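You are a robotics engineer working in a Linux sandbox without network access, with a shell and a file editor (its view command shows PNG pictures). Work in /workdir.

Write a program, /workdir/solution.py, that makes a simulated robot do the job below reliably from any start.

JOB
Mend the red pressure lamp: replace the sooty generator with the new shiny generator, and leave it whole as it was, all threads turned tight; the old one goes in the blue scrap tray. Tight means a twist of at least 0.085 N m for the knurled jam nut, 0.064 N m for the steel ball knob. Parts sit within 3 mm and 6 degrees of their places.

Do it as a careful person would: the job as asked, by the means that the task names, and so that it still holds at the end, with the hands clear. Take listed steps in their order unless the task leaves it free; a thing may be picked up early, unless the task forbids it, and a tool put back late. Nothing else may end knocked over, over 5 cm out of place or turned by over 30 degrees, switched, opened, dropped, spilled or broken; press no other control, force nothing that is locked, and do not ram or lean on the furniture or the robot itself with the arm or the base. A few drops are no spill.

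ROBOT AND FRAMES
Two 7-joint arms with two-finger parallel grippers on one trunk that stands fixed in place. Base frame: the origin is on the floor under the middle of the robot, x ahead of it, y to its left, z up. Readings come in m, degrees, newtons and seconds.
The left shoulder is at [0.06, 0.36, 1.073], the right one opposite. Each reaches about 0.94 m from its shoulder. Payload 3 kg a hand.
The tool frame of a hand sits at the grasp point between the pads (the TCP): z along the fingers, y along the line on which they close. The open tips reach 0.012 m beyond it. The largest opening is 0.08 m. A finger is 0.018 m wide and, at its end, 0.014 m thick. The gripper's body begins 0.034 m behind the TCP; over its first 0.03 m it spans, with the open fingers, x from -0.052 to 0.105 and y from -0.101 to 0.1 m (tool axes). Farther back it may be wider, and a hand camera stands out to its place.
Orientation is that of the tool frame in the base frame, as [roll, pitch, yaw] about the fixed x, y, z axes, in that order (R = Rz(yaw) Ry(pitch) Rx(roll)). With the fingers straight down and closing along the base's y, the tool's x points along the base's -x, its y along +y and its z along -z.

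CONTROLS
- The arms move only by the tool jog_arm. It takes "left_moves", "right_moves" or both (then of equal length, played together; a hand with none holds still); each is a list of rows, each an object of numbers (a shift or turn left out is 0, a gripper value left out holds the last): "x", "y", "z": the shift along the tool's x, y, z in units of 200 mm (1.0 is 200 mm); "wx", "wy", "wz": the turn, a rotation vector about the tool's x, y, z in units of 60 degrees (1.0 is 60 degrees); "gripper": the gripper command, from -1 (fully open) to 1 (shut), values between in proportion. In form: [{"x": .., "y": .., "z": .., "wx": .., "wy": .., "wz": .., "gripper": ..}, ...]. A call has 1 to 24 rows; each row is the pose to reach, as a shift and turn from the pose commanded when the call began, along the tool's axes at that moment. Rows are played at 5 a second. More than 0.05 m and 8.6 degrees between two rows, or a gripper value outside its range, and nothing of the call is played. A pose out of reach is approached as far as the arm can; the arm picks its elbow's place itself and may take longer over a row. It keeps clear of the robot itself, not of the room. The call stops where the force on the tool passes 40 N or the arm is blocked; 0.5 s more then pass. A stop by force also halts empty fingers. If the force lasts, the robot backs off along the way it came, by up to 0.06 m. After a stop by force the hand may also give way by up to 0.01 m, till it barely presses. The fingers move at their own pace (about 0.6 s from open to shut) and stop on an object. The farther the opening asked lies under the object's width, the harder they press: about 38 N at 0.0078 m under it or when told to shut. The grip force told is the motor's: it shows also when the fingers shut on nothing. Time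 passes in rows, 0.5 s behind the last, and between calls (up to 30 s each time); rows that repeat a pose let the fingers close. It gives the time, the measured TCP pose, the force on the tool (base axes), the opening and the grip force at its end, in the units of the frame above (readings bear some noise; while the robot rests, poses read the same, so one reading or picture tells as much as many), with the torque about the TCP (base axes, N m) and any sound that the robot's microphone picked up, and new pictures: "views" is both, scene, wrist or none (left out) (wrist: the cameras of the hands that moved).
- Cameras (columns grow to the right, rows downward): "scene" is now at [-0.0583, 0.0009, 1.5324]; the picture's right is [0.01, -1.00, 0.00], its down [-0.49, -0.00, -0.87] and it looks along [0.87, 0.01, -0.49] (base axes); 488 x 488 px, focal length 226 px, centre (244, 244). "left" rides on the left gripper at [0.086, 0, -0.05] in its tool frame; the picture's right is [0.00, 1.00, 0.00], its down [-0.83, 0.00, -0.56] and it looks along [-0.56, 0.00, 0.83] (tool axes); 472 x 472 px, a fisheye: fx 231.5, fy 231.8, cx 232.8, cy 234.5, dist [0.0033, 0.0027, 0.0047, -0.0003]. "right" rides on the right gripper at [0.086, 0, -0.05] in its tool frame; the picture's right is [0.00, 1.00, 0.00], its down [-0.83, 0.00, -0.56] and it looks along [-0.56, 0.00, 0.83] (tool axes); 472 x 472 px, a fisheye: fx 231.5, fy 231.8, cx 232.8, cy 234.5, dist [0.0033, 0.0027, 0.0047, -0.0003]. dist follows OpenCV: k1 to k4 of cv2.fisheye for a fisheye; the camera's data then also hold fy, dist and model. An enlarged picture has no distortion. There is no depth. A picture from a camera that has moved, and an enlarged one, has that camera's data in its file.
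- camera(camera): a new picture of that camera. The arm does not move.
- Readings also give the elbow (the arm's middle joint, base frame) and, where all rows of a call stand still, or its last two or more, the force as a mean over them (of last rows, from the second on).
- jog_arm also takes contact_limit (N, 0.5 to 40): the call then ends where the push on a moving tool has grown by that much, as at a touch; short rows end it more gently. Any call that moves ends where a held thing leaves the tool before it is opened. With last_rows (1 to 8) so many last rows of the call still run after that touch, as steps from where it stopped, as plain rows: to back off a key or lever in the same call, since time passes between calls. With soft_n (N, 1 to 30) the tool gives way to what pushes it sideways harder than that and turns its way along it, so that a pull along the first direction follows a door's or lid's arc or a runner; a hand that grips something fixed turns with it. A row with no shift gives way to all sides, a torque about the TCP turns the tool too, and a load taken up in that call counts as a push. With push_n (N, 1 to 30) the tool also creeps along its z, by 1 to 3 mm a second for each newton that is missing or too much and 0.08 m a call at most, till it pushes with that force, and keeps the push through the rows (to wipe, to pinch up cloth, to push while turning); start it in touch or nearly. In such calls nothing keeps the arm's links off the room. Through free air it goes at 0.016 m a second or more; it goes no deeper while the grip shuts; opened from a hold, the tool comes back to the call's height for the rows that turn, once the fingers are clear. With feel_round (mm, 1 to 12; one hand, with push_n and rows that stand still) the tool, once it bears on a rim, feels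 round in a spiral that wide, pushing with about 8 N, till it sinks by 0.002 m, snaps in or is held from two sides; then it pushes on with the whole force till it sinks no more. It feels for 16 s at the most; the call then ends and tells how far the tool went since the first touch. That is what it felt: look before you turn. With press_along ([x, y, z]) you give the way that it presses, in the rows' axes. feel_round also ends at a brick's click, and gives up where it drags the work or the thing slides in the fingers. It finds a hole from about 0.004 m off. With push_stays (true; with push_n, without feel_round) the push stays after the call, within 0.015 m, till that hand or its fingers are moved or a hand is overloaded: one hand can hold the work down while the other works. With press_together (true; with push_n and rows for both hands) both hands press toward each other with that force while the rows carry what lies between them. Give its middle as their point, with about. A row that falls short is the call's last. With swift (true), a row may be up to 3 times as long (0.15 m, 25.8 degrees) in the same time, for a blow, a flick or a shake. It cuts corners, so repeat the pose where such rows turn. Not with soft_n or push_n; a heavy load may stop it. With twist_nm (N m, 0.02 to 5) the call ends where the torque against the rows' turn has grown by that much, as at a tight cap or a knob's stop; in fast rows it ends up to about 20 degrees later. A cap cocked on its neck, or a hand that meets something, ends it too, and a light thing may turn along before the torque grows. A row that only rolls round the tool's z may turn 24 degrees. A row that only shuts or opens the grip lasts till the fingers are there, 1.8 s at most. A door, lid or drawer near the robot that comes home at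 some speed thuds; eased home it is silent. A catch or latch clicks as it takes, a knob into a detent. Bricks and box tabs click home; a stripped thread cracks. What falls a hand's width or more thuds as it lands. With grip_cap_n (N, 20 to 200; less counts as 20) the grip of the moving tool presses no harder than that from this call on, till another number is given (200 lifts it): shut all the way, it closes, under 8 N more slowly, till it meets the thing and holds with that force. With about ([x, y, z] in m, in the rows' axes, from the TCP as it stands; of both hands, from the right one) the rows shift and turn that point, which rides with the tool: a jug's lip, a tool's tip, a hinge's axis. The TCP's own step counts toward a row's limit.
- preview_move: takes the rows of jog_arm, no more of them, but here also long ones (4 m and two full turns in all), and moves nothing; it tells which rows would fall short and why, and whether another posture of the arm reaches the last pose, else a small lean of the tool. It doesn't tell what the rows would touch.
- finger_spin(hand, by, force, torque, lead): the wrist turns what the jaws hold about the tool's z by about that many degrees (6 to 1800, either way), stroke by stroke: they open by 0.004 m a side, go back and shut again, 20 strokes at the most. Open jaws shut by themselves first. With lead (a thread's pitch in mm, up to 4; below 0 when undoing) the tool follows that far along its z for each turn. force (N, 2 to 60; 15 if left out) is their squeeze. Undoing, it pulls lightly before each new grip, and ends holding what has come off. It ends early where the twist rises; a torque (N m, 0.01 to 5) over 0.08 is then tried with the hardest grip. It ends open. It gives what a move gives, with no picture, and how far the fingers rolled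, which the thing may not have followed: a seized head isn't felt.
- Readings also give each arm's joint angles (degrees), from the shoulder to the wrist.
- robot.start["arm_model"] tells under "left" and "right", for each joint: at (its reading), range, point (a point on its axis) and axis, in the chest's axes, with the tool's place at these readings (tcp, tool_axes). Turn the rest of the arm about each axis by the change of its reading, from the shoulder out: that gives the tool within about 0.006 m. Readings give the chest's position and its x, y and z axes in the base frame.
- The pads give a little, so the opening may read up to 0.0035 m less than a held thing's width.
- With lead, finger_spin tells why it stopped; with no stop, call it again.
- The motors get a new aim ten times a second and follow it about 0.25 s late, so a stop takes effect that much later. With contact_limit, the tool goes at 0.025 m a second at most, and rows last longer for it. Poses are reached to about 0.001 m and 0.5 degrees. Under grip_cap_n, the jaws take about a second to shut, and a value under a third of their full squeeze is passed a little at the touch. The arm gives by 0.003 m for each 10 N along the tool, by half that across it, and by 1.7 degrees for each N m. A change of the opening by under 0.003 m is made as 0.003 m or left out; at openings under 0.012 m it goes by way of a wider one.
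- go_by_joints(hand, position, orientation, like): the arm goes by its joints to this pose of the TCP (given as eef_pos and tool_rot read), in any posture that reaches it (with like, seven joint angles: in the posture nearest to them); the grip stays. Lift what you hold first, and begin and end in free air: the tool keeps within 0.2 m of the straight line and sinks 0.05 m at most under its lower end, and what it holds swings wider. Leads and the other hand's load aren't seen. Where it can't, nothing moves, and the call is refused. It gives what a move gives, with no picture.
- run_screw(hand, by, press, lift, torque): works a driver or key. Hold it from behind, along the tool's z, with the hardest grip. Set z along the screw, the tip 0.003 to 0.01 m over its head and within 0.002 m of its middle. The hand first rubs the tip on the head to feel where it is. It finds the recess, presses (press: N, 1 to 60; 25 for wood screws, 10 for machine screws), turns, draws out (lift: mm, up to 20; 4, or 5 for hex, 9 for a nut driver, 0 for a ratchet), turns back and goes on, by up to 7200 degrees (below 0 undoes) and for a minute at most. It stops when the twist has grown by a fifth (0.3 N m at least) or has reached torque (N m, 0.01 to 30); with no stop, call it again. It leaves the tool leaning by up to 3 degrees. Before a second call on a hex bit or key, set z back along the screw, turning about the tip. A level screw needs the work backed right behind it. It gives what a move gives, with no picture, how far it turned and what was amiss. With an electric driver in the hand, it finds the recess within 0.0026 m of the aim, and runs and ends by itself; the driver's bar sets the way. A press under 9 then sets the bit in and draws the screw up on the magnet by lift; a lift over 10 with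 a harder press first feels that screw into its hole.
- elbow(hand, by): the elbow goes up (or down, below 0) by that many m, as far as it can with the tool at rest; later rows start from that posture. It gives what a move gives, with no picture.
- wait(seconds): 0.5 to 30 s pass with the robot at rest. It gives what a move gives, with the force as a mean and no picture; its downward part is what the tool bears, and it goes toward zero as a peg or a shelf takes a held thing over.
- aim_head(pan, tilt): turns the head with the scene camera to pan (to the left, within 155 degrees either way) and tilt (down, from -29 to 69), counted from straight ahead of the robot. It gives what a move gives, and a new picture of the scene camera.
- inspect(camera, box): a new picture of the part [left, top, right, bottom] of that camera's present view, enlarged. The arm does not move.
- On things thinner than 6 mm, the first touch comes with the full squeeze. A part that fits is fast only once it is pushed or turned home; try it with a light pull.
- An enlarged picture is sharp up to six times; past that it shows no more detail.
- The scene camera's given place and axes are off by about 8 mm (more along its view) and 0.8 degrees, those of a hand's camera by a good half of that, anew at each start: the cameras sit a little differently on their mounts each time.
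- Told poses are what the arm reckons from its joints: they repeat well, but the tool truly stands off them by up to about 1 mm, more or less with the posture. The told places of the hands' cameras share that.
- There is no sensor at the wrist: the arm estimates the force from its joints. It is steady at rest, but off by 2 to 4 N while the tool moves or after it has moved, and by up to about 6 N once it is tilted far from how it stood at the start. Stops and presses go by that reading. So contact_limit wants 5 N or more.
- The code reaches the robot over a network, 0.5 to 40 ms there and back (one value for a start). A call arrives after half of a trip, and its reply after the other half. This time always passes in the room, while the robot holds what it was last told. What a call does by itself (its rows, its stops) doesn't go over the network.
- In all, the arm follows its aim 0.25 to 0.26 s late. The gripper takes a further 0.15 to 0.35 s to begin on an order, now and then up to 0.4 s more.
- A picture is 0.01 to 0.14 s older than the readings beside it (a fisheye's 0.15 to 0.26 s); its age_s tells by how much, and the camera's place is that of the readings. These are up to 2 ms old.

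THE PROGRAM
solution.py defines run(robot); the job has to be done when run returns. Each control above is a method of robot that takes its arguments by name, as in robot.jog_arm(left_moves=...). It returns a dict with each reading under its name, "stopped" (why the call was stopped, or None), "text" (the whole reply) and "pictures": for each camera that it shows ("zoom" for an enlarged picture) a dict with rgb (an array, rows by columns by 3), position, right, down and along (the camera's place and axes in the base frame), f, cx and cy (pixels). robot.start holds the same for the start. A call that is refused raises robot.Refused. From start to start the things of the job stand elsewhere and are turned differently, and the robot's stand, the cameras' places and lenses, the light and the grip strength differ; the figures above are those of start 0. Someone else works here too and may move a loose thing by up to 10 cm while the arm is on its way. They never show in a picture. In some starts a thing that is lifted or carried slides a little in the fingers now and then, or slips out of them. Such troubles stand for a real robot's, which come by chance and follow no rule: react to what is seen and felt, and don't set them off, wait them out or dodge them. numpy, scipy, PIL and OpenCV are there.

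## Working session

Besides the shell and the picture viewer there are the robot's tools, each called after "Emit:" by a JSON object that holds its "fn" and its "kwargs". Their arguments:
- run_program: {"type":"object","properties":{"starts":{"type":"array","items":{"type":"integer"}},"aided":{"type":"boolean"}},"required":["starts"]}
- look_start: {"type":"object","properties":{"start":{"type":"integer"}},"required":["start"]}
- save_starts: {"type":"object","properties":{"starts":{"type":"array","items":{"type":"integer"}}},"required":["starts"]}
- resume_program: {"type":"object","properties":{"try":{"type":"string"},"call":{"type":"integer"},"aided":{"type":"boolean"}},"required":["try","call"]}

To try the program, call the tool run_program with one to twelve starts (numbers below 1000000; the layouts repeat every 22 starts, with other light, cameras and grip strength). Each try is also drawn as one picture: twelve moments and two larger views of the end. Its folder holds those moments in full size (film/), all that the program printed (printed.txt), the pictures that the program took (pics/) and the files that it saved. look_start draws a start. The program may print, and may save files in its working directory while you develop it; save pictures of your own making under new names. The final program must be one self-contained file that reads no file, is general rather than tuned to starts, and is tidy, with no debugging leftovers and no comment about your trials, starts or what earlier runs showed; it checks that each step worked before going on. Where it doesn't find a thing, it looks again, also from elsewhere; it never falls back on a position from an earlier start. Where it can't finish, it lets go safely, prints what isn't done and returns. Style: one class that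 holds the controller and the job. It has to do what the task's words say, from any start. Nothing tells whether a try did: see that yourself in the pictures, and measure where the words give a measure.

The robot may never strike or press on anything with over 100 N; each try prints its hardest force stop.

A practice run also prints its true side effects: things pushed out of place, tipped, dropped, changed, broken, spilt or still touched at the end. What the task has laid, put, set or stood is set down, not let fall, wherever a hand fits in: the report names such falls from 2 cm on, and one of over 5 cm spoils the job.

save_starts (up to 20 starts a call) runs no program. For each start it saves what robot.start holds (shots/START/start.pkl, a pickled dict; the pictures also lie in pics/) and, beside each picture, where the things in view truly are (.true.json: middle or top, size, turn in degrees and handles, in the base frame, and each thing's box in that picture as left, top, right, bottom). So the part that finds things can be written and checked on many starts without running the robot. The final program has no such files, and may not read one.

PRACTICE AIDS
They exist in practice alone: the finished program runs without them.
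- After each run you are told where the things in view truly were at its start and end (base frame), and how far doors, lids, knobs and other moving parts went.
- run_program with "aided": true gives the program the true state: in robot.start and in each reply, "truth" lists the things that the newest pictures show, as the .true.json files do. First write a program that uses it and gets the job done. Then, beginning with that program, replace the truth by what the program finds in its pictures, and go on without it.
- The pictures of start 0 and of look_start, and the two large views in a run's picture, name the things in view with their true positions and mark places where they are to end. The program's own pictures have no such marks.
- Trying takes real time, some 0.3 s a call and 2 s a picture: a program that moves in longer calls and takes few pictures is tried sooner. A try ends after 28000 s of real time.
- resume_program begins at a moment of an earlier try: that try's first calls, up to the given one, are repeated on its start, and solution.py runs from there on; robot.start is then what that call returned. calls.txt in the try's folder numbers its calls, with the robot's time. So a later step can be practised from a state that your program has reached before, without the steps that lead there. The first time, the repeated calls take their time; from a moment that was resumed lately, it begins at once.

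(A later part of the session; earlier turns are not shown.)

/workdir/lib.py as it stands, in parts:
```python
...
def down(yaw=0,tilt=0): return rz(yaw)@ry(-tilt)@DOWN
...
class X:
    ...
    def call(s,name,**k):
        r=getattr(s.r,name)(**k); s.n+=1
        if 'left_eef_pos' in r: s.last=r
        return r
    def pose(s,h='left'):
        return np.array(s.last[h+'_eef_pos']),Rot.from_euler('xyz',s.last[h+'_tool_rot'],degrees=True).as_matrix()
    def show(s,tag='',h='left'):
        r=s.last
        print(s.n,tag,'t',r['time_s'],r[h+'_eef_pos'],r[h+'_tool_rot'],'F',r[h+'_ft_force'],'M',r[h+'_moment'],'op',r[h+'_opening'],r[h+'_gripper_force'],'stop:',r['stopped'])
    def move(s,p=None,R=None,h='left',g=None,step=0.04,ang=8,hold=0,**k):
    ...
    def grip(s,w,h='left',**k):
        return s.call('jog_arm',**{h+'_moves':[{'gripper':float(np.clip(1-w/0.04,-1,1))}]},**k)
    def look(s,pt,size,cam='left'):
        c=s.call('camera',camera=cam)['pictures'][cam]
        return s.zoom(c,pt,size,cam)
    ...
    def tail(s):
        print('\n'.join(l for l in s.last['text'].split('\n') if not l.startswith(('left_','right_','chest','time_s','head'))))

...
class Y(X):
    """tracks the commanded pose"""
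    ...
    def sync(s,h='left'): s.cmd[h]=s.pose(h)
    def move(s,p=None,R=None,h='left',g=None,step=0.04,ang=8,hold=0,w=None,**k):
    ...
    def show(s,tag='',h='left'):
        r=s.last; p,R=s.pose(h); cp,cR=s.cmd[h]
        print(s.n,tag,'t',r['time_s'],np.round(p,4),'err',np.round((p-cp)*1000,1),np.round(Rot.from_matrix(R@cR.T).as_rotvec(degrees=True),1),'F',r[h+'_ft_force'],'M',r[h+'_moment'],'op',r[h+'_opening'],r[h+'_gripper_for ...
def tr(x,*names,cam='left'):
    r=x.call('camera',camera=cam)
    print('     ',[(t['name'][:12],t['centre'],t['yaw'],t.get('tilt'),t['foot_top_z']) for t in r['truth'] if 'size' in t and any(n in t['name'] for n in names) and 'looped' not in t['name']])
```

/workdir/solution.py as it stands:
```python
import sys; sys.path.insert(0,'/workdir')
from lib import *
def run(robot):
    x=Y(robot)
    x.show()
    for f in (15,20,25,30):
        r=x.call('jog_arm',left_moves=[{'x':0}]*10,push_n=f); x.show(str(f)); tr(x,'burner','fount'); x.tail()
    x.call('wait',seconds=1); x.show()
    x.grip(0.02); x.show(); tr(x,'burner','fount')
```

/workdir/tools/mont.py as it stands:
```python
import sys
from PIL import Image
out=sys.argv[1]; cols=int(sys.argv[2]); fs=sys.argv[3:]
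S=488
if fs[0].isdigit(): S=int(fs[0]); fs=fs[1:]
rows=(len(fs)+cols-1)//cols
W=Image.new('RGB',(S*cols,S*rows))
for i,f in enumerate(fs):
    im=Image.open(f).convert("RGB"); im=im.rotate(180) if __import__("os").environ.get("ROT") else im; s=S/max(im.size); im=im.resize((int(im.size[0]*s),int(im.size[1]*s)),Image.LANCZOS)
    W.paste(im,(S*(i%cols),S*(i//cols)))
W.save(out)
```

```bash
cd /workdir; ls runs; ls runs/001*/pics runs/002*/pics 2>/dev/null | head -50; cat runs/010_start2/solution.py; cat runs/011_start2/solution.py; cat runs/012_start2/solution.py; cat runs/007_start2/solution.py; cat runs/008_start2/solution.py;  cat runs/009_start2/solution.py
```

```text
002_start1
003_start0
004_start1
005_start2
006_start2
007_start2
008_start2
009_start2
010_start2
011_start2
012_start2
013_start2
014_start2
015_start2
016_start2
017_start2
018_start2
019_start2
020_start2
021_start2
022_start2
023_start2
024_start2
025_start2
026_start2
027_start2
028_start2
029_start2
030_start2
031_start2
032_start2
runs/002_start1/pics:
000_left.json
000_left.png
000_right.json
000_right.png
000_scene.json
000_scene.png
import sys; sys.path.insert(0,'/workdir')
from lib import *
def run(robot):
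    x=X(robot)
    L=np.array([0.755,0.1105,0])
    x.move(L+[-0.015,0.13,1.14],down(-90)); x.show()
    x.move(L+[-0.015,0.13,0.86],down(-90),contact_limit=10); x.show()
    x.move(L+[-0.015,0.13,0.84],down(-90),contact_limit=5,step=0.003); x.show()
    x.grip(0.04); x.move(L+[-0.015,0.13,1.14]); x.show()
    x.move(L+[0,0,1.14],down(-45),g=-1); x.show()
    x.move(L+[0,0,1.082],down(-45)); x.show()
    x.grip(0.0,grip_cap_n=25); x.show()
    x.move(L+[0,0,1.16],step=0.01); x.show()
    x.move(L+[-0.047,0.22,1.16],down(-70)); x.show()
    x.move(L+[-0.047,0.22,0.89],down(-70),contact_limit=10); x.show()
    x.move(L+[-0.047,0.22,0.87],down(-70),contact_limit=5,step=0.003); x.show()
    x.grip(0.08); x.move(L+[-0.047,0.22,1.15]); x.show(); x.truth('hood','knob',r=x.call('camera',camera='left'))
    G=L+[0.0336,0.0336,1.042]
    x.move(G+[0,0,0.09],down(-45,45),g=0.65); x.show()
    x.move(G+[0,0,0.02],down(-45,45),contact_limit=6); x.show()
    x.move(G,down(-45,45),contact_limit=6); x.show()
    x.look(G,0.2,'right')
    x.look(G,0.15,'left')
    x.grip(0.0,grip_cap_n=30); x.show()
    x.truth('globe','burner')
    x.move(G+[0,0,0.03],step=0.005); x.show()
    x.truth('globe','burner')
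    x.look(G,0.25,'right')
import sys; sys.path.insert(0,'/workdir')
from lib import *
def run(robot):
    x=X(robot)
    L=np.array([0.755,0.1105,0])
    G=L+[0.0336,0.0336,1.042]
    x.look(G,0.15,'left')
    x.grip(0.0,grip_cap_n=30); x.show()
    x.truth('globe','burner')
    x.move(G+[0,0,0.03],step=0.005); x.show()
    x.truth('globe','burner')
    x.look(G,0.25,'right')
    x.move(G+[0,0,0.175],step=0.015); x.show()
    x.truth('globe','burner')
    x.look(G+[-.03,-.03,.1],0.3,'right')
    x.look(G+[-.03,-.03,.1],0.3,'left')
    B=np.array([0.055,0.16,0])
    x.move(G+B+[0,0,0.175],step=0.02); x.show()
    x.move(G+B+[0,0,-0.08],step=0.02); x.show()
    x.truth('globe','burner',r=x.call('camera',camera='left'))
    x.look(G+B+[-.03,-.03,-.15],0.3,'left')
    x.move(G+B+[0,0,-0.12],step=0.003,contact_limit=5); x.show()
    x.grip(0.014); x.move(G+B+[0,0,-0.08],step=0.01); x.show()
    x.truth('globe','burner',r=x.call('camera',camera='left'))
    x.move(G+B+[0,0,0.12]); x.show()
    x.move(L+[0,0,1.14],down(0)); x.show()
    x.look(L+[0,0,1.02],0.2,'right')
    x.look(L+[0,0,0.96],0.13,'right')
    x.look(L+[0,0,1.02],0.2,'left')
import sys; sys.path.insert(0,'/workdir')
from lib import *
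def run(robot):
    x=X(robot)
    L=np.array([0.755,0.1105,0])
    B=L+[0.054,0.16,0]
    a=np.radians(120); G=B+[0.0475*np.cos(a),0.0475*np.sin(a),0]
    x.move(G+[0,0,1.2175],down(30,45),step=0.02,ang=5); x.show()
    x.move(G+[0,0,0.96],contact_limit=8); x.show()
    x.truth('globe',r=x.call('camera',camera='left'))
    x.look(B+[0,0,0.86],0.2,'left')
    x.move(G+[0,0,0.92],step=0.003,contact_limit=5); x.show()
    if x.pose()[0][2]>0.935: return
    x.grip(0.014); x.move(G+[0,0,0.96],step=0.01); x.show()
    x.truth('globe',r=x.call('camera',camera='left'))
    x.move(G+[0,0,1.10]); x.show()
    x.move(B+[0,0,1.06],down(-90)); x.show()
    x.look(B+[0,0,0.84],0.08,'left')
    x.move(B+[0.04,0,1.02],down(0)); x.show()
    x.look(B+[0,0,0.84],0.08,'left')
    x.move(B+[-0.04,0,1.14],down(0)); x.show()
    x.move(L+[0,0,1.14],down(0),g=0.5); x.show()
    x.move(L+[0,0,1.076],down(0),contact_limit=6); x.show()
    x.grip(0.0,grip_cap_n=200); x.show()
    x.truth('burner')
    x.look(L+[0,0,1.08],0.08,'right')
    x.look(L+[0,0,1.06],0.1,'left')
    x.move(L+[0,0,1.076+0.025],step=0.003); x.show()
    x.truth('burner','sooty','fount')
    x.look(L+[0,0,0.965],0.07,'right')
    x.look(L+[-0.027,0,1.04],0.07,'right')
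    x.look(L+[0,0,1.0],0.15,'left')
import sys; sys.path.insert(0,'/workdir')
from lib import *
def run(robot):
    x=X(robot)
    L=np.array([0.755,0.11,0])
    x.move(L+[0,0.001,1.115],down(0)); x.show()
    for i in range(6):
        x.call('finger_spin',hand='left',by=-360,lead=-1.0); x.show(); x.tail()
        x.truth('knob')
        if x.last['left_gripper_force']>3: break
    x.look(L+[0,0,1.11],0.08,'right')
    x.move(x.pose()[0]+[0,0,0.02]); x.show()
    x.look(L+[0,0,1.11],0.08,'right')
    x.look(x.pose()[0],0.08,'left')
    x.truth('knob')
import sys; sys.path.insert(0,'/workdir')
from lib import *
def run(robot):
    x=X(robot)
    L=np.array([0.755,0.11,0])
    x.look(L+[0,0,1.1],0.06,'right')
    x.move(L+[-0.085,0.20,1.14],down(45)); x.show()
    x.move(L+[-0.085,0.20,0.87],down(45)); x.show()
    x.move(L+[-0.085,0.20,0.84],down(45),contact_limit=5,step=0.003); x.show(); x.tail()
    x.grip(0.04); x.move(x.pose()[0]+[0,0,0.05]); x.truth('knob',r=x.call('camera',camera='left'))
    x.move(L+[-0.085,0.20,1.14],down(0),g=-1); x.show()
    x.move(L+[0,0,1.14],down(0)); x.show()
    x.look(L+[0,0,1.09],0.07,'left')
    x.move(L+[0,0,1.082],down(0)); x.show()
    x.grip(0.0,grip_cap_n=25); x.show()
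    x.look(L+[0,0,1.08],0.14,'right')
    x.move(L+[0,0,1.16],step=0.01); x.show()
    x.look(L+[0,0,1.08],0.2,'right')
    x.look(L+[0,0,1.14],0.14,'left')
    x.truth('hood','globe','burner')
    x.move(L+[0.0,0.215,1.16],down(45)); x.show()
    x.move(L+[0.0,0.215,0.90],down(45)); x.show()
import sys; sys.path.insert(0,'/workdir')
from lib import *
def run(robot):
    x=X(robot)
    L=np.array([0.755,0.11,0])
    x.move(L+[-0.005,0.226,0.90],down(45)); x.show()
    x.move(L+[-0.005,0.226,0.87],down(45),contact_limit=5,step=0.003); x.show()
    x.grip(0.08); x.move(x.pose()[0]+[0,0,0.05]); x.truth('hood',r=x.call('camera',camera='left'))
    x.move(L+[-0.005,0.2,1.16],down(0)); x.show()
    x.move(L+[0.06,0.0,1.16],down(0,35)); x.show()
    x.move(L+[0.03,0.0,1.15],down(0,0)); x.show()
    x.look(L+[0,0,1.03],0.14,'left')
    x.move(L+[-0.04,0.0,1.15],down(0,0)); x.show()
    x.look(L+[0,0,1.03],0.16,'left')
    x.look(L+[0,0,1.04],0.13,'right')
    x.move(L+[0.0,0.0,1.15],down(80,0)); x.show()
    x.look(L+[0,0,1.03],0.14,'left')
```

```bash
cd /workdir; cat > solution.py <<'EOF'
import sys; sys.path.insert(0,'/workdir')
from lib import *
def run(robot):
    x=Y(robot)
    L=np.array([0.7553,0.1063,0])
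    x.move(L+[0,0,1.16]); x.show()
    B=np.array([0.81,0.271,0])
    a=np.radians(120); G=B+[0.0475*np.cos(a),0.0475*np.sin(a),0]
    x.move(G+[0,0,1.16],down(30,45),w=0.014); x.show()
    x.move(G+[0,0,0.96]); x.show(); tr(x,'globe')
    x.look(B+[0,0,0.9],0.2)
    x.move(G+[0,0,0.930],contact_limit=6,step=0.005); x.show(); tr(x,'globe')
    x.grip(0,grip_cap_n=30); x.show(); tr(x,'globe')
    x.move(G+[0,0,1.2175],step=0.02); x.show(); tr(x,'globe')
    x.look(x.pose()[0]+[0.02,-0.04,-0.04],0.2)
    G=L+[0.0336,0.0336,0]
    x.move(G+[0,0,1.2175],down(-45,45),step=0.02,ang=5); x.show(); tr(x,'globe')
    x.look(L+[0,0,1.1],0.2)
    x.move(G+[0,0,1.06],step=0.01,contact_limit=6); x.show(); tr(x,'globe','fount')
    x.look(L+[0,0,1.0],0.2)
    x.move(G+[0,0,1.036],step=0.002,contact_limit=5); x.show(); tr(x,'globe','fount')
    x.look(L+[0,0,1.0],0.2,'right')
EOF
cat runs/032_start2/calls.txt | tail -3
```

```text
595 956.1 s wait
596 957.9 s jog_arm
597 957.9 s camera
```

Emit:
{"fn": "resume_program", "kwargs": {"try": "runs/032_start2", "call": 597, "aided": true}}

```text
start 2: the program ran to its end; ended at 983 s after 26 calls; force stops 0; side effects: rl globe is still touched; picture: runs/033_start2/film.png
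truly, at the start (base frame, m): shiny generator middle [0.695, -0.025, 0.877], turned -90.0 degrees; preheater cup middle [0.728, 0.11, 0.984], turned -90.0 degrees; dusty glass globe middle [0.755, 0.11, 0.995], turned -90.0 degrees; red enamel hood middle [0.755, 0.11, 1.064], turned -90.0 degrees; knurled jam nut middle [0.728, 0.11, 0.963], turned -90.0 degrees; tarnished burner middle [0.742, 0.11, 1.024], turned -90.0 degrees; steel ball knob middle [0.755, 0.11, 1.103], turned -90.0 degrees; scrap top [0.761, -0.067, 0.836], turned 93.0 degrees
truly, at the end (base frame, m): shiny generator middle [0.729, 0.111, 0.989], turned 166.0 degrees; preheater cup middle [0.73, 0.111, 0.984], turned -102.0 degrees; dusty glass globe middle [0.756, 0.105, 0.995], turned -85.0 degrees; red enamel hood middle [0.709, 0.33, 0.858], turned -114.0 degrees; knurled jam nut middle [0.729, 0.111, 0.963], turned 85.0 degrees; tarnished burner middle [0.743, 0.109, 1.024], turned -102.0 degrees; steel ball knob middle [0.741, 0.24, 0.843], turned -13.0 degrees; sooty generator middle [0.755, -0.073, 0.84], turned 180.0 degrees; scrap top [0.761, -0.067, 0.836], turned 92.0 degrees; red lamp fount middle [0.755, 0.106, 0.896], turned -102.0 degrees; filler cap middle [0.963, 0.147, 0.968], turned -90.0 degrees; repair board middle [0.755, 0.11, 0.833], turned -90.0 degrees; looped generator tube middle [1.03, 0.146, 1.069], turned -90.0 degrees; generator jam nut middle [1.042, 0.144, 1.023], turned to 0.0 degrees (shut 0.0, open 1440.0); lantern mantle middle [1.051, 0.131, 1.088], turned -90.0 degrees; lantern mantle middle [1.051, 0.174, 1.089], turned -90.0 degrees
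truly, parts that move: fuel valve wheel turns from 0 (shut) to 180 (open) degrees: 0 at the start, 0 to 0 on the way, 0 at the end; lantern bail turns from 0 (shut) to 160 (open) degrees: -0 at the start, -0 to -0 on the way, -0 at the end; generator jam nut turns from 0 (shut) to 1440 (open) degrees: 0 at the start, 0 to 0 on the way, 0 at the end; left mantle holder turns from 0 (shut) to 8 (open) degrees: 0 at the start, 0 to 0 on the way, 0 at the end
1  t 959.0 [0.7562 0.1056 1.1409] err [  0.9  -0.7 -19.1] [0.2 1.  0. ] F [1.8, -0.5, 1.6] M [0.19, 0.12, 0.03] op 0.0205 0.2 q [22, 42, -4, 47, 2, 92, 6]  []
2  t 961.1 [0.7877 0.3109 1.1423] err [  1.4  -1.2 -17.7] [ 0.1  1.  -0.3] F [-1.6, -0.2, -1.3] M [0.02, -0.23, 0.12] op 0.0146 0.1 q [30, 16, -26, 101, -35, 32, 62]  []
3  t 962.7 [0.7835 0.3123 0.942 ] err [ -2.8   0.2 -18. ] [ 0.2  0.9 -0.4] F [0.2, 0.0, -0.2] M [0.24, -0.01, 0.34] op 0.0146 0.1 q [34, 34, -34, 107, -48, 12, 84]  []
      [('dusty glass ', [0.81, 0.271, 0.882], -10.0, 0, [0.832, 0.932])]
7  t 964.6 [0.7834 0.3119 0.919 ] err [ -2.9  -0.2 -11. ] [-0.1  1.  -0.3] F [1.0, -1.1, 1.1] M [0.07, -0.01, 0.18] op 0.0146 0.0 q [34, 38, -35, 106, -48, 10, 86] stopped in row 6 (left hand): the force on the tool changed by as much []
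      [('dusty glass ', [0.81, 0.271, 0.882], -10.0, 0, [0.832, 0.932])]
9  t 966.1 [0.7831 0.3127 0.9194] err [ -3.2   0.6 -10.6] [ 0.   0.9 -0. ] F [1.8, 0.7, 3.4] M [-0.25, -0.06, 0.26] op 0.0041 39.0 q [34, 37, -35, 106, -48, 10, 87]  []
      [('dusty glass ', [0.809, 0.273, 0.882], -10.0, 0, [0.832, 0.932])]
11  t 969.6 [0.7881 0.3105 1.2058] err [  1.8  -1.6 -11.7] [ 0.3  1.  -0.1] F [2.0, 0.0, -1.6] M [0.18, 0.01, 0.14] op 0.0041 38.7 q [30, 14, -25, 95, -32, 40, 56]  []
      [('dusty glass ', [0.813, 0.272, 1.168], -10.0, 1, [1.116, 1.219])]
15  t 973.4 [0.7903 0.1385 1.2057] err [  1.4  -1.4 -11.8] [0.1 0.7 0.3] F [-0.9, 1.7, -0.5] M [0.32, -0.19, 0.0] op 0.0041 38.9 q [5, 19, 11, 89, 30, 37, -49]  []
      [('dusty glass ', [0.759, 0.103, 1.168], -84.0, 0, [1.118, 1.219])]
19  t 980.3 [0.7875 0.1393 1.0475] err [ -1.4  -0.6 -12.5] [ 0.6  1.1 -0.2] F [0.6, 1.1, -2.0] M [0.32, -0.18, 0.03] op 0.0041 39.3 q [1, 26, 18, 99, 40, 21, -64]  []
      [('dusty glass ', [0.756, 0.104, 1.01], -85.0, 0, [0.96, 1.061]), ('red lamp fou', [0.755, 0.106, 0.896], -102.0, 0, [0.834, 0.958])]
23  t 983.0 [0.788  0.1399 1.0326] err [-0.9  0.  -3.4] [ 0.4  1.  -0.2] F [0.1, 2.1, 1.0] M [-0.07, -0.07, -0.05] op 0.0041 39.2 q [0, 28, 18, 100, 41, 20, -66] stopped in row 11 (left hand): the force on the tool changed by as muc []
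      [('dusty glass ', [0.756, 0.105, 0.995], -85.0, 0, [0.945, 1.046]), ('red lamp fou', [0.755, 0.106, 0.896], -102.0, 0, [0.834, 0.958])]
```

```bash
cd /workdir; tail -30 runs/033_start2/calls.txt; ls runs/033_start2/pics; cat runs/033_start2/pics/000_left.json 2>/dev/null
```

```text
594 954.6 s camera
595 956.1 s wait
596 957.9 s jog_arm
597 957.9 s camera
598 959.0 s jog_arm
599 961.1 s jog_arm
600 962.7 s jog_arm
601 962.7 s camera
602 962.7 s camera
603 962.7 s inspect
604 964.6 s jog_arm
605 964.6 s camera
606 966.1 s jog_arm
607 966.1 s camera
608 969.6 s jog_arm
609 969.6 s camera
610 969.7 s camera
611 969.7 s inspect
612 973.4 s jog_arm
613 973.4 s camera
614 973.4 s camera
615 973.4 s inspect
616 980.3 s jog_arm
617 980.3 s camera
618 980.3 s camera
619 980.3 s inspect
620 983.0 s jog_arm
621 983.0 s camera
622 983.1 s camera
623 983.1 s inspect
661_left.json
661_left.png
665_left.json
665_left.png
666_left.json
666_left.png
667_zoom.json
667_zoom.png
669_left.json
669_left.png
671_left.json
671_left.png
673_left.json
673_left.png
674_left.json
674_left.png
675_zoom.json
675_zoom.png
677_left.json
677_left.png
678_left.json
678_left.png
679_zoom.json
679_zoom.png
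681_left.json
681_left.png
682_left.json
682_left.png
683_zoom.json
683_zoom.png
685_left.json
685_left.png
686_right.json
686_right.png
687_zoom.json
687_zoom.png
```

View /workdir/runs/033_start2/film.png

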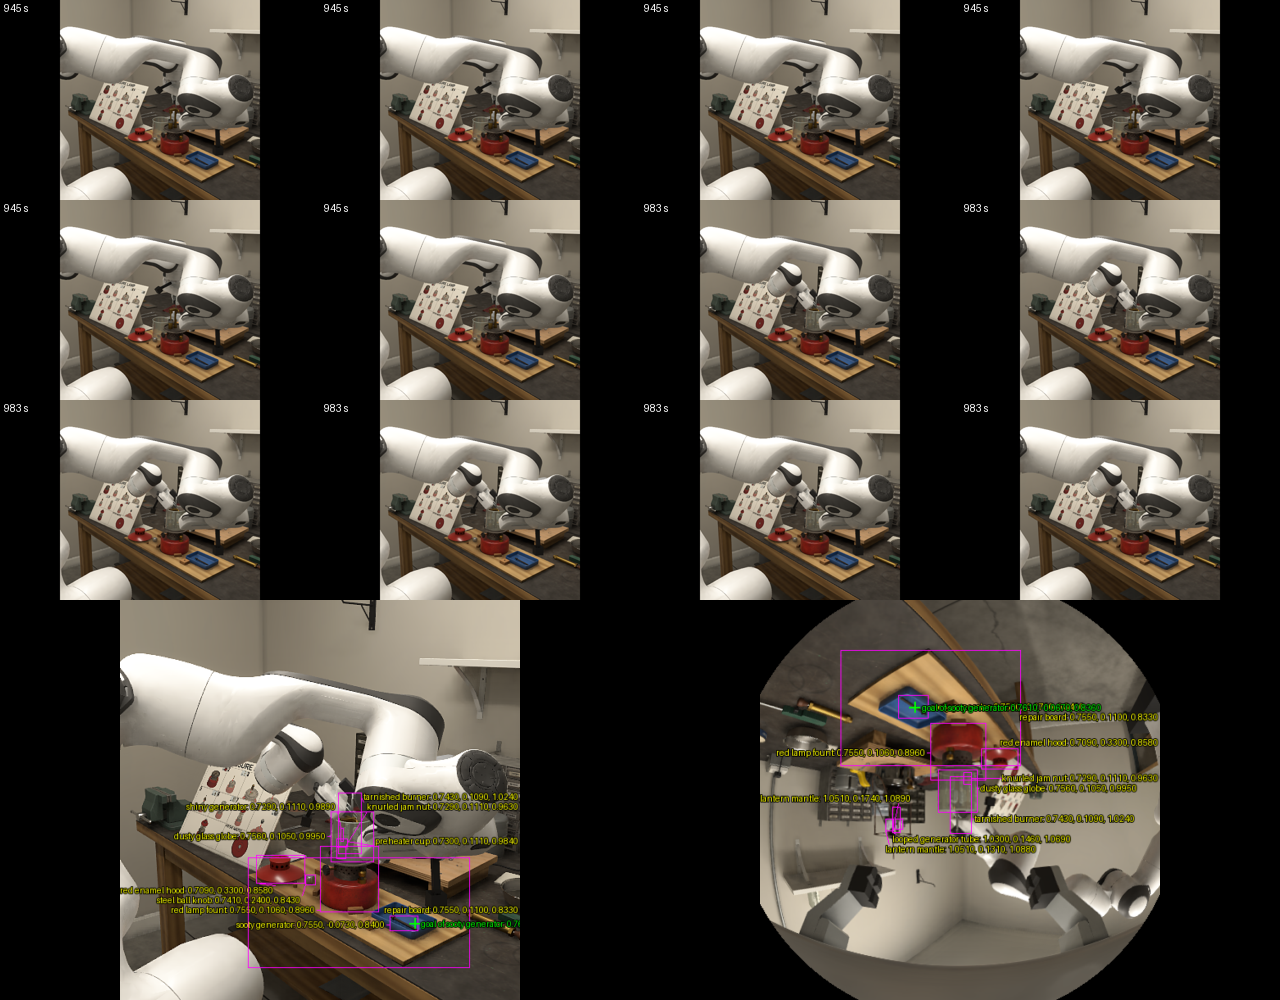

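```bash
cd /workdir; cat > solution.py <<'EOF'
import sys; sys.path.insert(0,'/workdir')
from lib import *
def run(robot):
    x=Y(robot)
    print({k:v for k,v in robot.start.items() if k not in('pictures','truth','arm_model')})
    x.show()
    x.call('wait',seconds=1); x.show()
    x.call('jog_arm',left_moves=[{'x':0}]*2); x.show(); x.tail()
    x.call('jog_arm',left_moves=[{'z':-0.05}]*4); x.show(); x.tail()
    x.call('jog_arm',left_moves=[{'z':-0.05}]*4); x.show()
    x.call('jog_arm',left_moves=[{'z':-0.05}]*4); x.show()
EOF
```

```text
(no output)
```

Emit:
{"fn": "resume_program", "kwargs": {"try": "runs/032_start2", "call": 597, "aided": true}}

```text
start 2: the program ran to its end; ended at 964 s after 5 calls; force stops 0; side effects: none; picture: runs/034_start2/film.png
truly, at the start (base frame, m): shiny generator middle [0.695, -0.025, 0.877], turned -90.0 degrees; preheater cup middle [0.728, 0.11, 0.984], turned -90.0 degrees; dusty glass globe middle [0.755, 0.11, 0.995], turned -90.0 degrees; red enamel hood middle [0.755, 0.11, 1.064], turned -90.0 degrees; knurled jam nut middle [0.728, 0.11, 0.963], turned -90.0 degrees; tarnished burner middle [0.742, 0.11, 1.024], turned -90.0 degrees; steel ball knob middle [0.755, 0.11, 1.103], turned -90.0 degrees; scrap top [0.761, -0.067, 0.836], turned 93.0 degrees
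truly, at the end (base frame, m): shiny generator middle [0.729, 0.111, 0.989], turned 166.0 degrees; preheater cup middle [0.73, 0.111, 0.984], turned -102.0 degrees; dusty glass globe middle [0.81, 0.271, 0.882], turned -10.0 degrees; red enamel hood middle [0.709, 0.33, 0.858], turned -114.0 degrees; knurled jam nut middle [0.729, 0.111, 0.963], turned 85.0 degrees; tarnished burner middle [0.743, 0.109, 1.024], turned -102.0 degrees; steel ball knob middle [0.741, 0.24, 0.843], turned -13.0 degrees; sooty generator middle [0.755, -0.073, 0.84], turned 180.0 degrees; scrap top [0.761, -0.067, 0.836], turned 92.0 degrees; red lamp fount middle [0.755, 0.106, 0.896], turned -102.0 degrees; filler cap middle [0.963, 0.147, 0.968], turned -90.0 degrees; repair board middle [0.755, 0.11, 0.833], turned -90.0 degrees; looped generator tube middle [1.03, 0.146, 1.069], turned -90.0 degrees; lantern mantle middle [1.051, 0.131, 1.088], turned -90.0 degrees; blue scrap tray middle [0.761, -0.067, 0.843], turned 92.0 degrees; lantern mantle middle [1.051, 0.174, 1.089], turned -90.0 degrees
{'stopped': None, 'text': 'taken', 'time_s': 957.9, 'left_eef_pos': [0.7555, 0.1064, 1.076], 'left_tool_rot': [-179.8, 1.0, 167.1], 'left_ft_force': [0.2, 2.5, 1.3], 'left_moment': [-0.04, -0.13, -0.11], 'left_opening': 0.0205, 'left_gripper_force': 0.1, 'left_joint angles': [22.5, 37.0, -3.8, 64.4, 2.4, 77.7, 6.0], 'left_elbow': [0.299, 0.2669, 1.2759], 'right_eef_pos': [0.551, -0.2519, 1.1005], 'right_tool_rot': [179.7, 50.3, -120.4], 'right_ft_force': [-0.9, 2.2, -2.7], 'right_moment': [0.04, -0.12, -0.18], 'right_opening': 0.0799, 'right_gripper_force': 0.2, 'right_joint angles': [108.5, 45.0, -119.0, 141.1, 91.6, 81.9, -108.6], 'right_elbow': [0.0671, -0.152, 1.325], 'chest position':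 [-0.0001, -0.0, 1.0731], 'chest axes': [[1.0, 0.0, 0.0], [0.0, 1.0, 0.0], [0.0, 0.0, 1.0]], 'taken': ''}
0  t 957.9 [0.7555 0.1064 1.076 ] err [0. 0. 0.] [0. 0. 0.] F [0.2, 2.5, 1.3] M [-0.04, -0.13, -0.11] op 0.0205 0.1 q [22, 37, -4, 64, 2, 78, 6]  []
1  t 959.4 [0.7555 0.1063 1.076 ] err [ 0.  -0.1  0. ] [0. 0. 0.] F [0.3, 2.4, 1.2] M [-0.04, -0.12, -0.11] op 0.0205 0.0 q [22, 37, -4, 64, 2, 78, 6]  []
2  t 960.3 [0.7555 0.1063 1.076 ] err [ 0.  -0.1  0. ] [0. 0. 0.] F [0.3, 2.4, 1.2] M [-0.03, -0.14, -0.11] op 0.0205 0.0 q [22, 37, -4, 64, 2, 78, 6]  []
left joints allow a turn about the tool's z of: [230.0, -120.0]
3  t 961.6 [0.7547 0.1062 1.0691] err [-0.8 -0.2 -6.9] [0.2 1.  0. ] F [-0.9, -0.1, 4.1] M [0.12, -0.16, 0.02] op 0.0205 0.0 q [22, 38, -4, 64, 2, 78, 6]  []
left joints allow a turn about the tool's z of: [230.0, -120.0]
4  t 962.9 [0.7549 0.106  1.0774] err [-0.6 -0.4  1.4] [0.2 1.1 0. ] F [-0.9, -0.1, -1.0] M [0.04, -0.11, -0.19] op 0.0205 0.0 q [22, 38, -4, 62, 2, 80, 6]  []
5  t 964.2 [0.7549 0.1059 1.0871] err [-0.6 -0.5 11.1] [0.2 1.1 0. ] F [0.6, -0.1, -1.7] M [0.12, -0.01, 0.0] op 0.0205 0.0 q [22, 38, -4, 60, 2, 82, 6]  []
```

```bash
cd /workdir; cat > solution.py <<'EOF'
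import sys; sys.path.insert(0,'/workdir')
from lib import *
def run(robot):
    x=Y(robot)
    L=np.array([0.7553,0.1063,0])
    x.grip(0.014); x.show()
    x.move(x.pose()[0]+[0,0,0.04],step=0.01,hold=2); x.show(); x.sync(); tr(x,'globe')
    x.move(x.pose()[0]+[0,0,0.09],hold=2); x.show(); x.sync()
    H=np.array([0.709,0.33,0])
    x.move(H+[0,0,1.16],down(-70),w=0.08,hold=2); x.show(); x.sync()
    x.move(H+[0,0,0.92],down(-70),hold=2); x.show(); x.sync()
    x.look(H+[0,0,0.87],0.15)
    x.move(H+[0,0,0.877],down(-70),contact_limit=6); x.show()
    x.grip(0,grip_cap_n=25); x.show(); tr(x,'hood')
    x.move(H+[0,0,1.16],step=0.02); x.show(); tr(x,'hood')
    x.look(x.pose()[0]+[0,0,-0.01],0.15)
    x.move(L+[0,0,1.16],down(-45),step=0.02,hold=2); x.show(); tr(x,'hood')
    x.look(L+[0,0,1.12],0.15,'right')
    x.move(L+[0,0,1.12],step=0.01,contact_limit=5); x.show(); tr(x,'hood','burner')
    x.look(L+[0,0,1.10],0.15)
    x.move(L+[0,0,1.078],step=0.003,contact_limit=5); x.show(); tr(x,'hood','burner','globe')
    x.look(L+[0,0,1.08],0.1)
    x.look(L+[0,0,1.06],0.15,'right')
EOF
```

```text
(no output)
```

Emit:
{"fn": "resume_program", "kwargs": {"try": "runs/033_start2", "call": 623, "aided": true}}

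```text
start 2: the program ran to its end; ended at 1009 s after 29 calls; force stops 0; side effects: rl hood is still touched; picture: runs/035_start2/film.png
truly, at the start (base frame, m): shiny generator middle [0.695, -0.025, 0.877], turned -90.0 degrees; preheater cup middle [0.728, 0.11, 0.984], turned -90.0 degrees; dusty glass globe middle [0.755, 0.11, 0.995], turned -90.0 degrees; red enamel hood middle [0.755, 0.11, 1.064], turned -90.0 degrees; knurled jam nut middle [0.728, 0.11, 0.963], turned -90.0 degrees; tarnished burner middle [0.742, 0.11, 1.024], turned -90.0 degrees; steel ball knob middle [0.755, 0.11, 1.103], turned -90.0 degrees; scrap top [0.761, -0.067, 0.836], turned 93.0 degrees
truly, at the end (base frame, m): shiny generator middle [0.728, 0.112, 0.989], turned 167.0 degrees; preheater cup middle [0.728, 0.111, 0.984], turned -101.0 degrees; dusty glass globe middle [0.755, 0.106, 0.995], turned -84.0 degrees; red enamel hood middle [0.756, 0.107, 1.064], turned -88.0 degrees; knurled jam nut middle [0.728, 0.112, 0.963], turned 86.0 degrees; tarnished burner middle [0.742, 0.109, 1.024], turned -100.0 degrees; steel ball knob middle [0.741, 0.24, 0.843], turned -13.0 degrees; sooty generator middle [0.755, -0.073, 0.84], turned 180.0 degrees; scrap top [0.761, -0.067, 0.836], turned 92.0 degrees; red lamp fount middle [0.754, 0.107, 0.896], turned -100.0 degrees; filler cap middle [0.963, 0.147, 0.968], turned -90.0 degrees; repair board middle [0.755, 0.11, 0.833], turned -90.0 degrees; looped generator tube middle [1.03, 0.146, 1.069], turned -90.0 degrees; generator jam nut middle [1.042, 0.144, 1.023], turned to 0.0 degrees (shut 0.0, open 1440.0); lantern mantle middle [1.051, 0.131, 1.088], turned -90.0 degrees; blue scrap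 tray middle [0.761, -0.067, 0.843], turned 92.0 degrees
truly, parts that move: fuel valve wheel turns from 0 (shut) to 180 (open) degrees: 0 at the start, 0 to 0 on the way, 0 at the end; lantern bail turns from 0 (shut) to 160 (open) degrees: -0 at the start, -0 to -0 on the way, -0 at the end; generator jam nut turns from 0 (shut) to 1440 (open) degrees: 0 at the start, 0 to 0 on the way, 0 at the end; right mantle holder turns from 0 (shut) to 8 (open) degrees: -0 at the start, -0 to -0 on the way, -0 at the end; left mantle holder turns from 0 (shut) to 8 (open) degrees: 0 at the start, 0 to 0 on the way, 0 at the end
1  t 984.0 [0.7885 0.1419 1.0331] err [0.3 1.8 0.8] [-0.1  0.1 -0.1] F [1.4, 4.6, 1.4] M [0.07, -0.02, -0.03] op 0.0135 0.1 q [0, 28, 18, 100, 41, 20, -66]  []
2  t 985.9 [0.7882 0.1418 1.0729] err [-0.3 -0.1 -0.2] [0. 0. 0.] F [-0.8, 1.4, -0.2] M [0.06, -0.19, 0.01] op 0.014 0.0 q [1, 24, 17, 99, 38, 24, -62]  []
      [('dusty glass ', [0.755, 0.105, 0.995], -84.0, 0, [0.945, 1.045])]
4  t 987.4 [0.7883 0.1414 1.1632] err [ 0.1 -0.4  0.3] [-0.1  0.1 -0.1] F [1.2, -1.1, -0.1] M [0.25, 0.0, 0.08] op 0.014 0.1 q [3, 20, 14, 93, 32, 33, -53]  []
5  t 989.7 [0.7086 0.3304 1.1595] err [-0.4  0.4 -0.5] [ 0.  -0.1  0.2] F [-0.5, -0.6, 1.5] M [0.2, -0.27, 0.15] op 0.0799 0.1 q [-1, 16, 5, 84, -1, 80, -66]  []
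6  t 991.8 [0.7077 0.3291 0.9202] err [-1.3 -0.9  0.2] [ 0.  -0.1  0.1] F [1.2, 0.5, -0.3] M [-0.02, -0.09, 0.1] op 0.0799 0.0 q [-1, 27, 4, 104, -3, 49, -65]  []
9  t 994.1 [0.7097 0.3304 0.8767] err [ 0.7  0.4 -0.3] [ 0.  -0.   0.1] F [-0.2, -0.2, 2.0] M [-0.05, -0.15, 0.0] op 0.0799 0.1 q [-1, 31, 4, 104, -3, 44, -65]  []
10  t 996.0 [0.7096 0.3304 0.8768] err [ 0.6  0.4 -0.2] [ 0.  -0.1 -0.4] F [0.1, -0.7, 2.4] M [0.12, -0.23, 0.0] op 0.0575 22.3 q [-1, 31, 4, 104, -3, 44, -66]  []
      [('red enamel h', [0.709, 0.331, 0.858], -114.0, 0, [0.832, 0.885])]
12  t 999.5 [0.7104 0.3301 1.1596] err [ 1.4  0.1 -0.4] [-0.   0.  -0.4] F [2.5, 0.5, -0.8] M [-0.01, 0.11, -0.12] op 0.0575 23.1 q [-2, 17, 6, 83, -2, 80, -67]  []
      [('red enamel h', [0.71, 0.33, 1.141], -114.0, 0, [1.115, 1.168])]
16  t 1002.8 [0.7563 0.1066 1.1601] err [1.  0.3 0.1] [-0.1 -0.1 -0.5] F [1.8, 0.1, 0.0] M [0.04, 0.12, -0.11] op 0.0575 23.5 q [17, 45, 7, 38, -5, 97, -24]  []
      [('red enamel h', [0.756, 0.107, 1.142], -89.0, 0, [1.115, 1.169])]
20  t 1005.0 [0.7563 0.1067 1.1198] err [ 1.   0.4 -0.2] [-0.  0.  0.] F [1.0, 0.1, 1.7] M [0.18, -0.02, 0.11] op 0.0575 22.5 q [16, 40, 7, 53, -4, 87, -23]  []
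      [('red enamel h', [0.756, 0.107, 1.102], -88.0, 0, [1.075, 1.128]), ('tarnished bu', [0.742, 0.109, 1.024], -100.0, 0, [0.945, 1.103])]
24  t 1008.8 [0.7563 0.1064 1.0826] err [1.  0.1 0. ] [-0.  0.  0.] F [1.8, -2.0, 1.2] M [0.18, -0.1, 0.04] op 0.0575 22.8 q [16, 39, 7, 61, -4, 81, -23] stopped in row 15 (left hand): the force on the tool changed by as muc []
      [('dusty glass ', [0.755, 0.106, 0.995], -84.0, 0, [0.945, 1.045]), ('red enamel h', [0.756, 0.107, 1.064], -88.0, 0, [1.038, 1.091]), ('tarnished bu', [0.742, 0.109, 1.024], -100.0, 0, [0.945, 1.103])]
```

```bash
cd /workdir; cat > solution.py <<'EOF'
import sys; sys.path.insert(0,'/workdir')
from lib import *
def run(robot):
    x=Y(robot)
    L=np.array([0.7545,0.1068,0])
    x.grip(0.08); x.show()
    x.move(x.pose()[0]+[0,0,0.06],step=0.02,hold=2); x.show(); x.sync(); tr(x,'hood')
    K=np.array([0.741,0.24,0])
    x.move(K+[0,0,1.15],down(-90),w=0.04,hold=2); x.show(); x.sync()
    x.move(K+[0,0,0.89],down(-90),hold=2,contact_limit=10); x.show()
    x.look(K+[0,0,0.84],0.08)
    x.move(K+[0,0,0.849],down(-90),contact_limit=6); x.show()
    x.grip(0,grip_cap_n=25); x.show(); tr(x,'knob')
    x.move(K+[0,0,1.14],step=0.02); x.show(); tr(x,'knob')
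    x.look(x.pose()[0]+[0,0,-0.005],0.06)
    x.move(L+[0,0,1.135],down(0),step=0.02,hold=2); x.show(); tr(x,'knob')
    x.look(L+[0,0,1.11],0.06,'right')
    x.look(L+[0,0,1.11],0.06)
    x.move(L+[0,0,1.105],step=0.002,contact_limit=5); x.show(); tr(x,'knob','burner')
    x.look(L+[0,0,1.10],0.06)
    x.look(L+[0,0,1.10],0.06,'right')
    for i in range(9):
        r=x.call('finger_spin',hand='left',by=360,lead=1.0,torque=0.1); x.show(); x.tail(); tr(x,'knob','burner','hood','fount')
        if r['stopped']: break
    x.look(L+[0,0,1.10],0.06)
EOF
```

```text
(no output)
```

Emit:
{"fn": "resume_program", "kwargs": {"try": "runs/035_start2", "call": 652, "aided": true}}

```text
start 2: the program ran to its end; ended at 1208 s after 40 calls; force stops 0; side effects: none; picture: runs/036_start2/film.png
truly, at the start (base frame, m): shiny generator middle [0.695, -0.025, 0.877], turned -90.0 degrees; preheater cup middle [0.728, 0.11, 0.984], turned -90.0 degrees; dusty glass globe middle [0.755, 0.11, 0.995], turned -90.0 degrees; red enamel hood middle [0.755, 0.11, 1.064], turned -90.0 degrees; knurled jam nut middle [0.728, 0.11, 0.963], turned -90.0 degrees; tarnished burner middle [0.742, 0.11, 1.024], turned -90.0 degrees; steel ball knob middle [0.755, 0.11, 1.103], turned -90.0 degrees; scrap top [0.761, -0.067, 0.836], turned 93.0 degrees
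truly, at the end (base frame, m): shiny generator middle [0.728, 0.112, 0.989], turned 167.0 degrees; preheater cup middle [0.728, 0.111, 0.984], turned -101.0 degrees; dusty glass globe middle [0.754, 0.106, 0.995], turned -84.0 degrees; red enamel hood middle [0.755, 0.107, 1.064], turned -88.0 degrees; knurled jam nut middle [0.728, 0.112, 0.963], turned 86.0 degrees; tarnished burner middle [0.742, 0.109, 1.024], turned -101.0 degrees; steel ball knob middle [0.755, 0.107, 1.103], turned 79.0 degrees; sooty generator middle [0.755, -0.073, 0.84], turned 180.0 degrees; scrap top [0.761, -0.067, 0.836], turned 92.0 degrees; red lamp fount middle [0.754, 0.107, 0.896], turned -101.0 degrees; filler cap middle [0.963, 0.147, 0.968], turned -90.0 degrees; repair board middle [0.755, 0.11, 0.833], turned -90.0 degrees; looped generator tube middle [1.03, 0.146, 1.069], turned -90.0 degrees; lantern mantle middle [1.051, 0.131, 1.088], turned -90.0 degrees; lantern mantle middle [1.051, 0.174, 1.089], turned -90.0 degrees; blue scrap tray middle [0.761, -0.067, 0.843], turned 92.0 degrees
truly, parts that move: generator jam nut turns from 0 (shut) to 1440 (open) degrees: 0 at the start, 0 to 0 on the way, 0 at the end; right mantle holder turns from 0 (shut) to 8 (open) degrees: -0 at the start, -0 to -0 on the way, -0 at the end; left mantle holder turns from 0 (shut) to 8 (open) degrees: 0 at the start, 0 to 0 on the way, 0 at the end; fuel valve wheel turns from 0 (shut) to 180 (open) degrees: 0 at the start, 0 to 0 on the way, 0 at the end; lantern bail turns from 0 (shut) to 160 (open) degrees: -0 at the start, -0 to -0 on the way, -0 at the end
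1086.6 [0.7555 0.1067 1.1123] err [ 1.  -0.1 -1.9] [ -0.6  -0.6 179.5] F [2.1, -1.1, -0.1] M [0.25, 0.15, 0.06] op 0.0381 0.1 q [6, 41, 26, 56, -17, 86, -154]  []
fingers rolled: 360.0
strokes: 3
      [('red enamel h', [0.756, 0.106, 1.064], -88.0, 0, [1.038, 1.091]), ('tarnished bu', [0.742, 0.109, 1.024], -101.0, 0, [0.945, 1.103]), ('steel ball k', [0.755, 0.107, 1.107], 77.0, 0, [1.096, 1.119]), ('red lamp fou', [0.754, 0.107, 0.896], -101.0, 0, [0.834, 0.958])]
31  t 1115.4 [0.7548 0.1066 1.1106] err [ 0.3 -0.2 -3.6] [ -0.6  -0.6 179.9] F [2.6, -2.0, 1.2] M [0.31, 0.27, 0.05] op 0.0381 0.0 q [6, 41, 26, 56, -17, 86, -153]  []
fingers rolled: 360.0
strokes: 3
      [('red enamel h', [0.756, 0.107, 1.064], -88.0, 0, [1.038, 1.091]), ('tarnished bu', [0.742, 0.109, 1.024], -101.0, 0, [0.945, 1.103]), ('steel ball k', [0.755, 0.107, 1.106], 77.0, 0, [1.095, 1.118]), ('red lamp fou', [0.754, 0.107, 0.896], -101.0, 0, [0.834, 0.958])]
33  t 1143.4 [0.7546 0.1069 1.1095] err [ 0.1  0.1 -4.7] [ -0.9  -0.2 179.4] F [0.8, 0.9, 0.2] M [-0.01, -0.13, 0.11] op 0.0381 0.0 q [5, 40, 26, 58, -17, 85, -154]  []
fingers rolled: 360.0
strokes: 3
      [('red enamel h', [0.756, 0.107, 1.064], -88.0, 0, [1.038, 1.091]), ('tarnished bu', [0.742, 0.109, 1.024], -101.0, 0, [0.945, 1.103]), ('steel ball k', [0.755, 0.107, 1.105], 76.0, 0, [1.094, 1.117]), ('red lamp fou', [0.754, 0.107, 0.896], -101.0, 0, [0.834, 0.958])]
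35  t 1172.0 [0.7555 0.1072 1.1082] err [ 1.   0.4 -6. ] [ -0.9   0.3 179.5] F [-0.2, -1.0, 1.5] M [0.13, -0.38, 0.04] op 0.0381 0.1 q [5, 40, 26, 58, -17, 85, -154]  []
fingers rolled: 360.0
strokes: 3
      [('red enamel h', [0.756, 0.106, 1.064], -88.0, 0, [1.038, 1.091]), ('tarnished bu', [0.742, 0.109, 1.024], -101.0, 0, [0.945, 1.103]), ('steel ball k', [0.755, 0.107, 1.104], 76.0, 0, [1.093, 1.116]), ('red lamp fou', [0.754, 0.107, 0.896], -101.0, 0, [0.834, 0.958])]
37  t 1208.4 [0.7545 0.1066 1.1073] err [ 0.  -0.2 -6.9] [   1.    -1.1 -120.2] F [1.1, -0.7, 1.1] M [-0.06, 0.04, -0.17] op 0.0381 0.1 q [10, 38, 18, 60, -11, 83, -96] the twist at the wrist rose to the torque asked for []
fingers rolled: 317.0
strokes: 4
stopped: the twist at the wrist rose to the torque asked for
      [('red enamel h', [0.755, 0.107, 1.064], -88.0, 0, [1.038, 1.091]), ('tarnished bu', [0.742, 0.109, 1.024], -101.0, 0, [0.945, 1.103]), ('steel ball k', [0.755, 0.107, 1.103], 79.0, 0, [1.092, 1.115]), ('red lamp fou', [0.754, 0.107, 0.896], -101.0, 0, [0.834, 0.958])]
```

```bash
cd /workdir; cut -c1-330 runs/036_start2/printed.txt | head -30; ls runs/036_start2/pics/*zoom.png; python tools/mont.py /tmp/a.png 4 380 runs/036_start2/pics/*zoom.png runs/035_start2/pics/*zoom.png
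```

```text
1  t 1009.9 [0.7564 0.1064 1.0826] err [0. 0. 0.] [0. 0. 0.] F [1.9, -2.1, 1.1] M [0.16, -0.1, 0.04] op 0.0799 0.0 q [16, 39, 7, 61, -4, 81, -23]  []
2  t 1011.6 [0.7564 0.1064 1.143 ] err [0.  0.  0.4] [0. 0. 0.] F [0.1, -0.5, 1.0] M [-0.01, -0.1, 0.03] op 0.0799 0.0 q [17, 42, 7, 46, -5, 92, -23]  []
      [('red enamel h', [0.756, 0.107, 1.064], -88.0, 0, [1.038, 1.091])]
4  t 1013.7 [0.741  0.2406 1.1496] err [ 0.   0.6 -0.4] [-0.1  0.2 -0.3] F [0.8, -0.7, 3.4] M [0.03, -0.12, 0.02] op 0.04 0.1 q [1, 26, 12, 71, -5, 84, -78]  []
5  t 1025.0 [0.7411 0.2393 0.8901] err [ 0.1 -0.7  0.1] [-0.1  0.2  0.2] F [1.4, -0.4, 1.4] M [0.18, 0.07, 0.02] op 0.04 0.1 q [1, 37, 10, 92, -8, 51, -75]  []
8  t 1027.2 [0.7415 0.2398 0.8486] err [ 0.5 -0.2 -0.4] [-0.   0.2  0.2] F [-1.0, -1.6, 0.5] M [0.13, -0.33, 0.02] op 0.04 0.0 q [2, 41, 10, 92, -9, 47, -75]  []
9  t 1028.7 [0.7415 0.2399 0.8485] err [ 0.5 -0.1 -0.5] [-0.   0.2  0.2] F [-1.0, -1.6, 0.5] M [0.13, -0.32, 0.02] op 0.024 24.2 q [2, 41, 10, 92, -9, 47, -75]  []
      [('steel ball k', [0.741, 0.241, 0.844], -13.0, 0, [0.832, 0.855])]
11  t 1032.2 [0.7408 0.2395 1.1401] err [-0.2 -0.5  0.1] [-0.1  0.2  0.2] F [2.9, 1.4, 0.1] M [-0.01, 0.1, 0.08] op 0.024 24.0 q [1, 26, 13, 72, -6, 82, -77]  []
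      [('steel ball k', [0.741, 0.24, 1.135], -13.0, 0, [1.124, 1.147])]
15  t 1035.5 [0.7548 0.1061 1.1346] err [ 0.3 -0.7 -0.4] [-0.  -0.1 -0.1] F [0.9, 0.4, 0.0] M [0.12, -0.14, -0.07] op 0.024 24.3 q [19, 40, 2, 50, -2, 90, 20]  []
      [('steel ball k', [0.754, 0.106, 1.13], 77.0, 0, [1.118, 1.142])]
21  t 1038.6 [0.7556 0.1067 1.1142] err [ 1.1 -0.1  0. ] [ 0.  -0.1  0.4] F [4.5, 2.1, 2.6] M [-0.05, 0.24, 0.11] op 0.024 23.9 q [19, 39, 2, 55, -1, 86, 21] stopped in row 13 (left hand): the force on the tool changed by as muc []
      [('tarnished bu', [0.741, 0.109, 1.024], -100.0, 0, [0.945, 1.103]), ('steel ball k', [0.755, 0.106, 1.109], 77.0, 0, [1.098, 1.121])]
27  t 1058.3 [0.7547 0.1066 1.113 ] err [ 0.2 -0.2 -1.2] [   0.2    0.6 -180. ] F [-0.5, -1.0, 1.0] M [0.11, -0.31, -0.08] op 0.0381 0.1 q [5, 41, 27, 55, -18, 87, -153]  []
fingers rolled: 360.0
strokes: 3
      [('red enamel h', [0.756, 0.107, 1.064], -88.0, 0, [1.038, 1.091]), ('tarnished bu', [0.742, 0.109, 1.024], -101.0, 0, [0.945, 1.103]), ('steel ball k', [0.755, 0.107, 1.108], 77.0, 0, [1.097, 1.12]), ('red lamp fou', [0.754, 0.107, 0.896], -101.0, 0, [0.834, 0.958])]
29  t 1086.6 [0.7555 0.1067 1.1123] err [ 1.  -0.1 -1.9] [ -0.6  -0.6 179.5] F [2.1, -1.1, -0.1] M [0.25, 0.15, 0.06] op 0.0381 0.1 q [6, 41, 26, 56, -17, 86, -154]  []
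fingers rolled: 360.0
strokes: 3
      [('red enamel h', [0.756, 0.106, 1.064], -88.0, 0, [1.038, 1.091]), ('tarnished bu', [0.742, 0.109, 1.024], -101.0, 0, [0.945, 1.103]), ('steel ball k', [0.755, 0.107, 1.107], 77.0, 0, [1.096, 1.119]), ('red lamp fou', [0.754, 0.107, 0.896], -101.0, 0, [0.834, 0.958])]
31  t 1115.4 [0.7548 0.1066 1.1106] err [ 0.3 -0.2 -3.6] [ -0.6  -0.6 179.9] F [2.6, -2.0, 1.2] M [0.31, 0.27, 0.05] op 0.0381 0.0 q [6, 41, 26, 56, -17, 86, -153]  []
fingers rolled: 360.0
strokes: 3
      [('red enamel h', [0.756, 0.107, 1.064], -88.0, 0, [1.038, 1.091]), ('tarnished bu', [0.742, 0.109, 1.024], -101.0, 0, [0.945, 1.103]), ('steel ball k', [0.755, 0.107, 1.106], 77.0, 0, [1.095, 1.118]), ('red lamp fou', [0.754, 0.107, 0.896], -101.0, 0, [0.834, 0.958])]
33  t 1143.4 [0.7546 0.1069 1.1095] err [ 0.1  0.1 -4.7] [ -0.9  -0.2 179.4] F [0.8, 0.9, 0.2] M [-0.01, -0.13, 0.11] op 0.0381 0.0 q [5, 40, 26, 58, -17, 85, -154]  []
fingers rolled: 360.0
strokes: 3
      [('red enamel h', [0.756, 0.107, 1.064], -88.0, 0, [1.038, 1.091]), ('tarnished bu', [0.742, 0.109, 1.024], -101.0, 0, [0.945, 1.103]), ('steel ball k', [0.755, 0.107, 1.105], 76.0, 0, [1.094, 1.117]), ('red lamp fou', [0.754, 0.107, 0.896], -101.0, 0, [0.834, 0.958])]
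runs/036_start2/pics/720_zoom.png
runs/036_start2/pics/727_zoom.png
runs/036_start2/pics/734_zoom.png
runs/036_start2/pics/739_zoom.png
runs/036_start2/pics/741_zoom.png
runs/036_start2/pics/745_zoom.png
runs/036_start2/pics/747_zoom.png
runs/036_start2/pics/763_zoom.png
```

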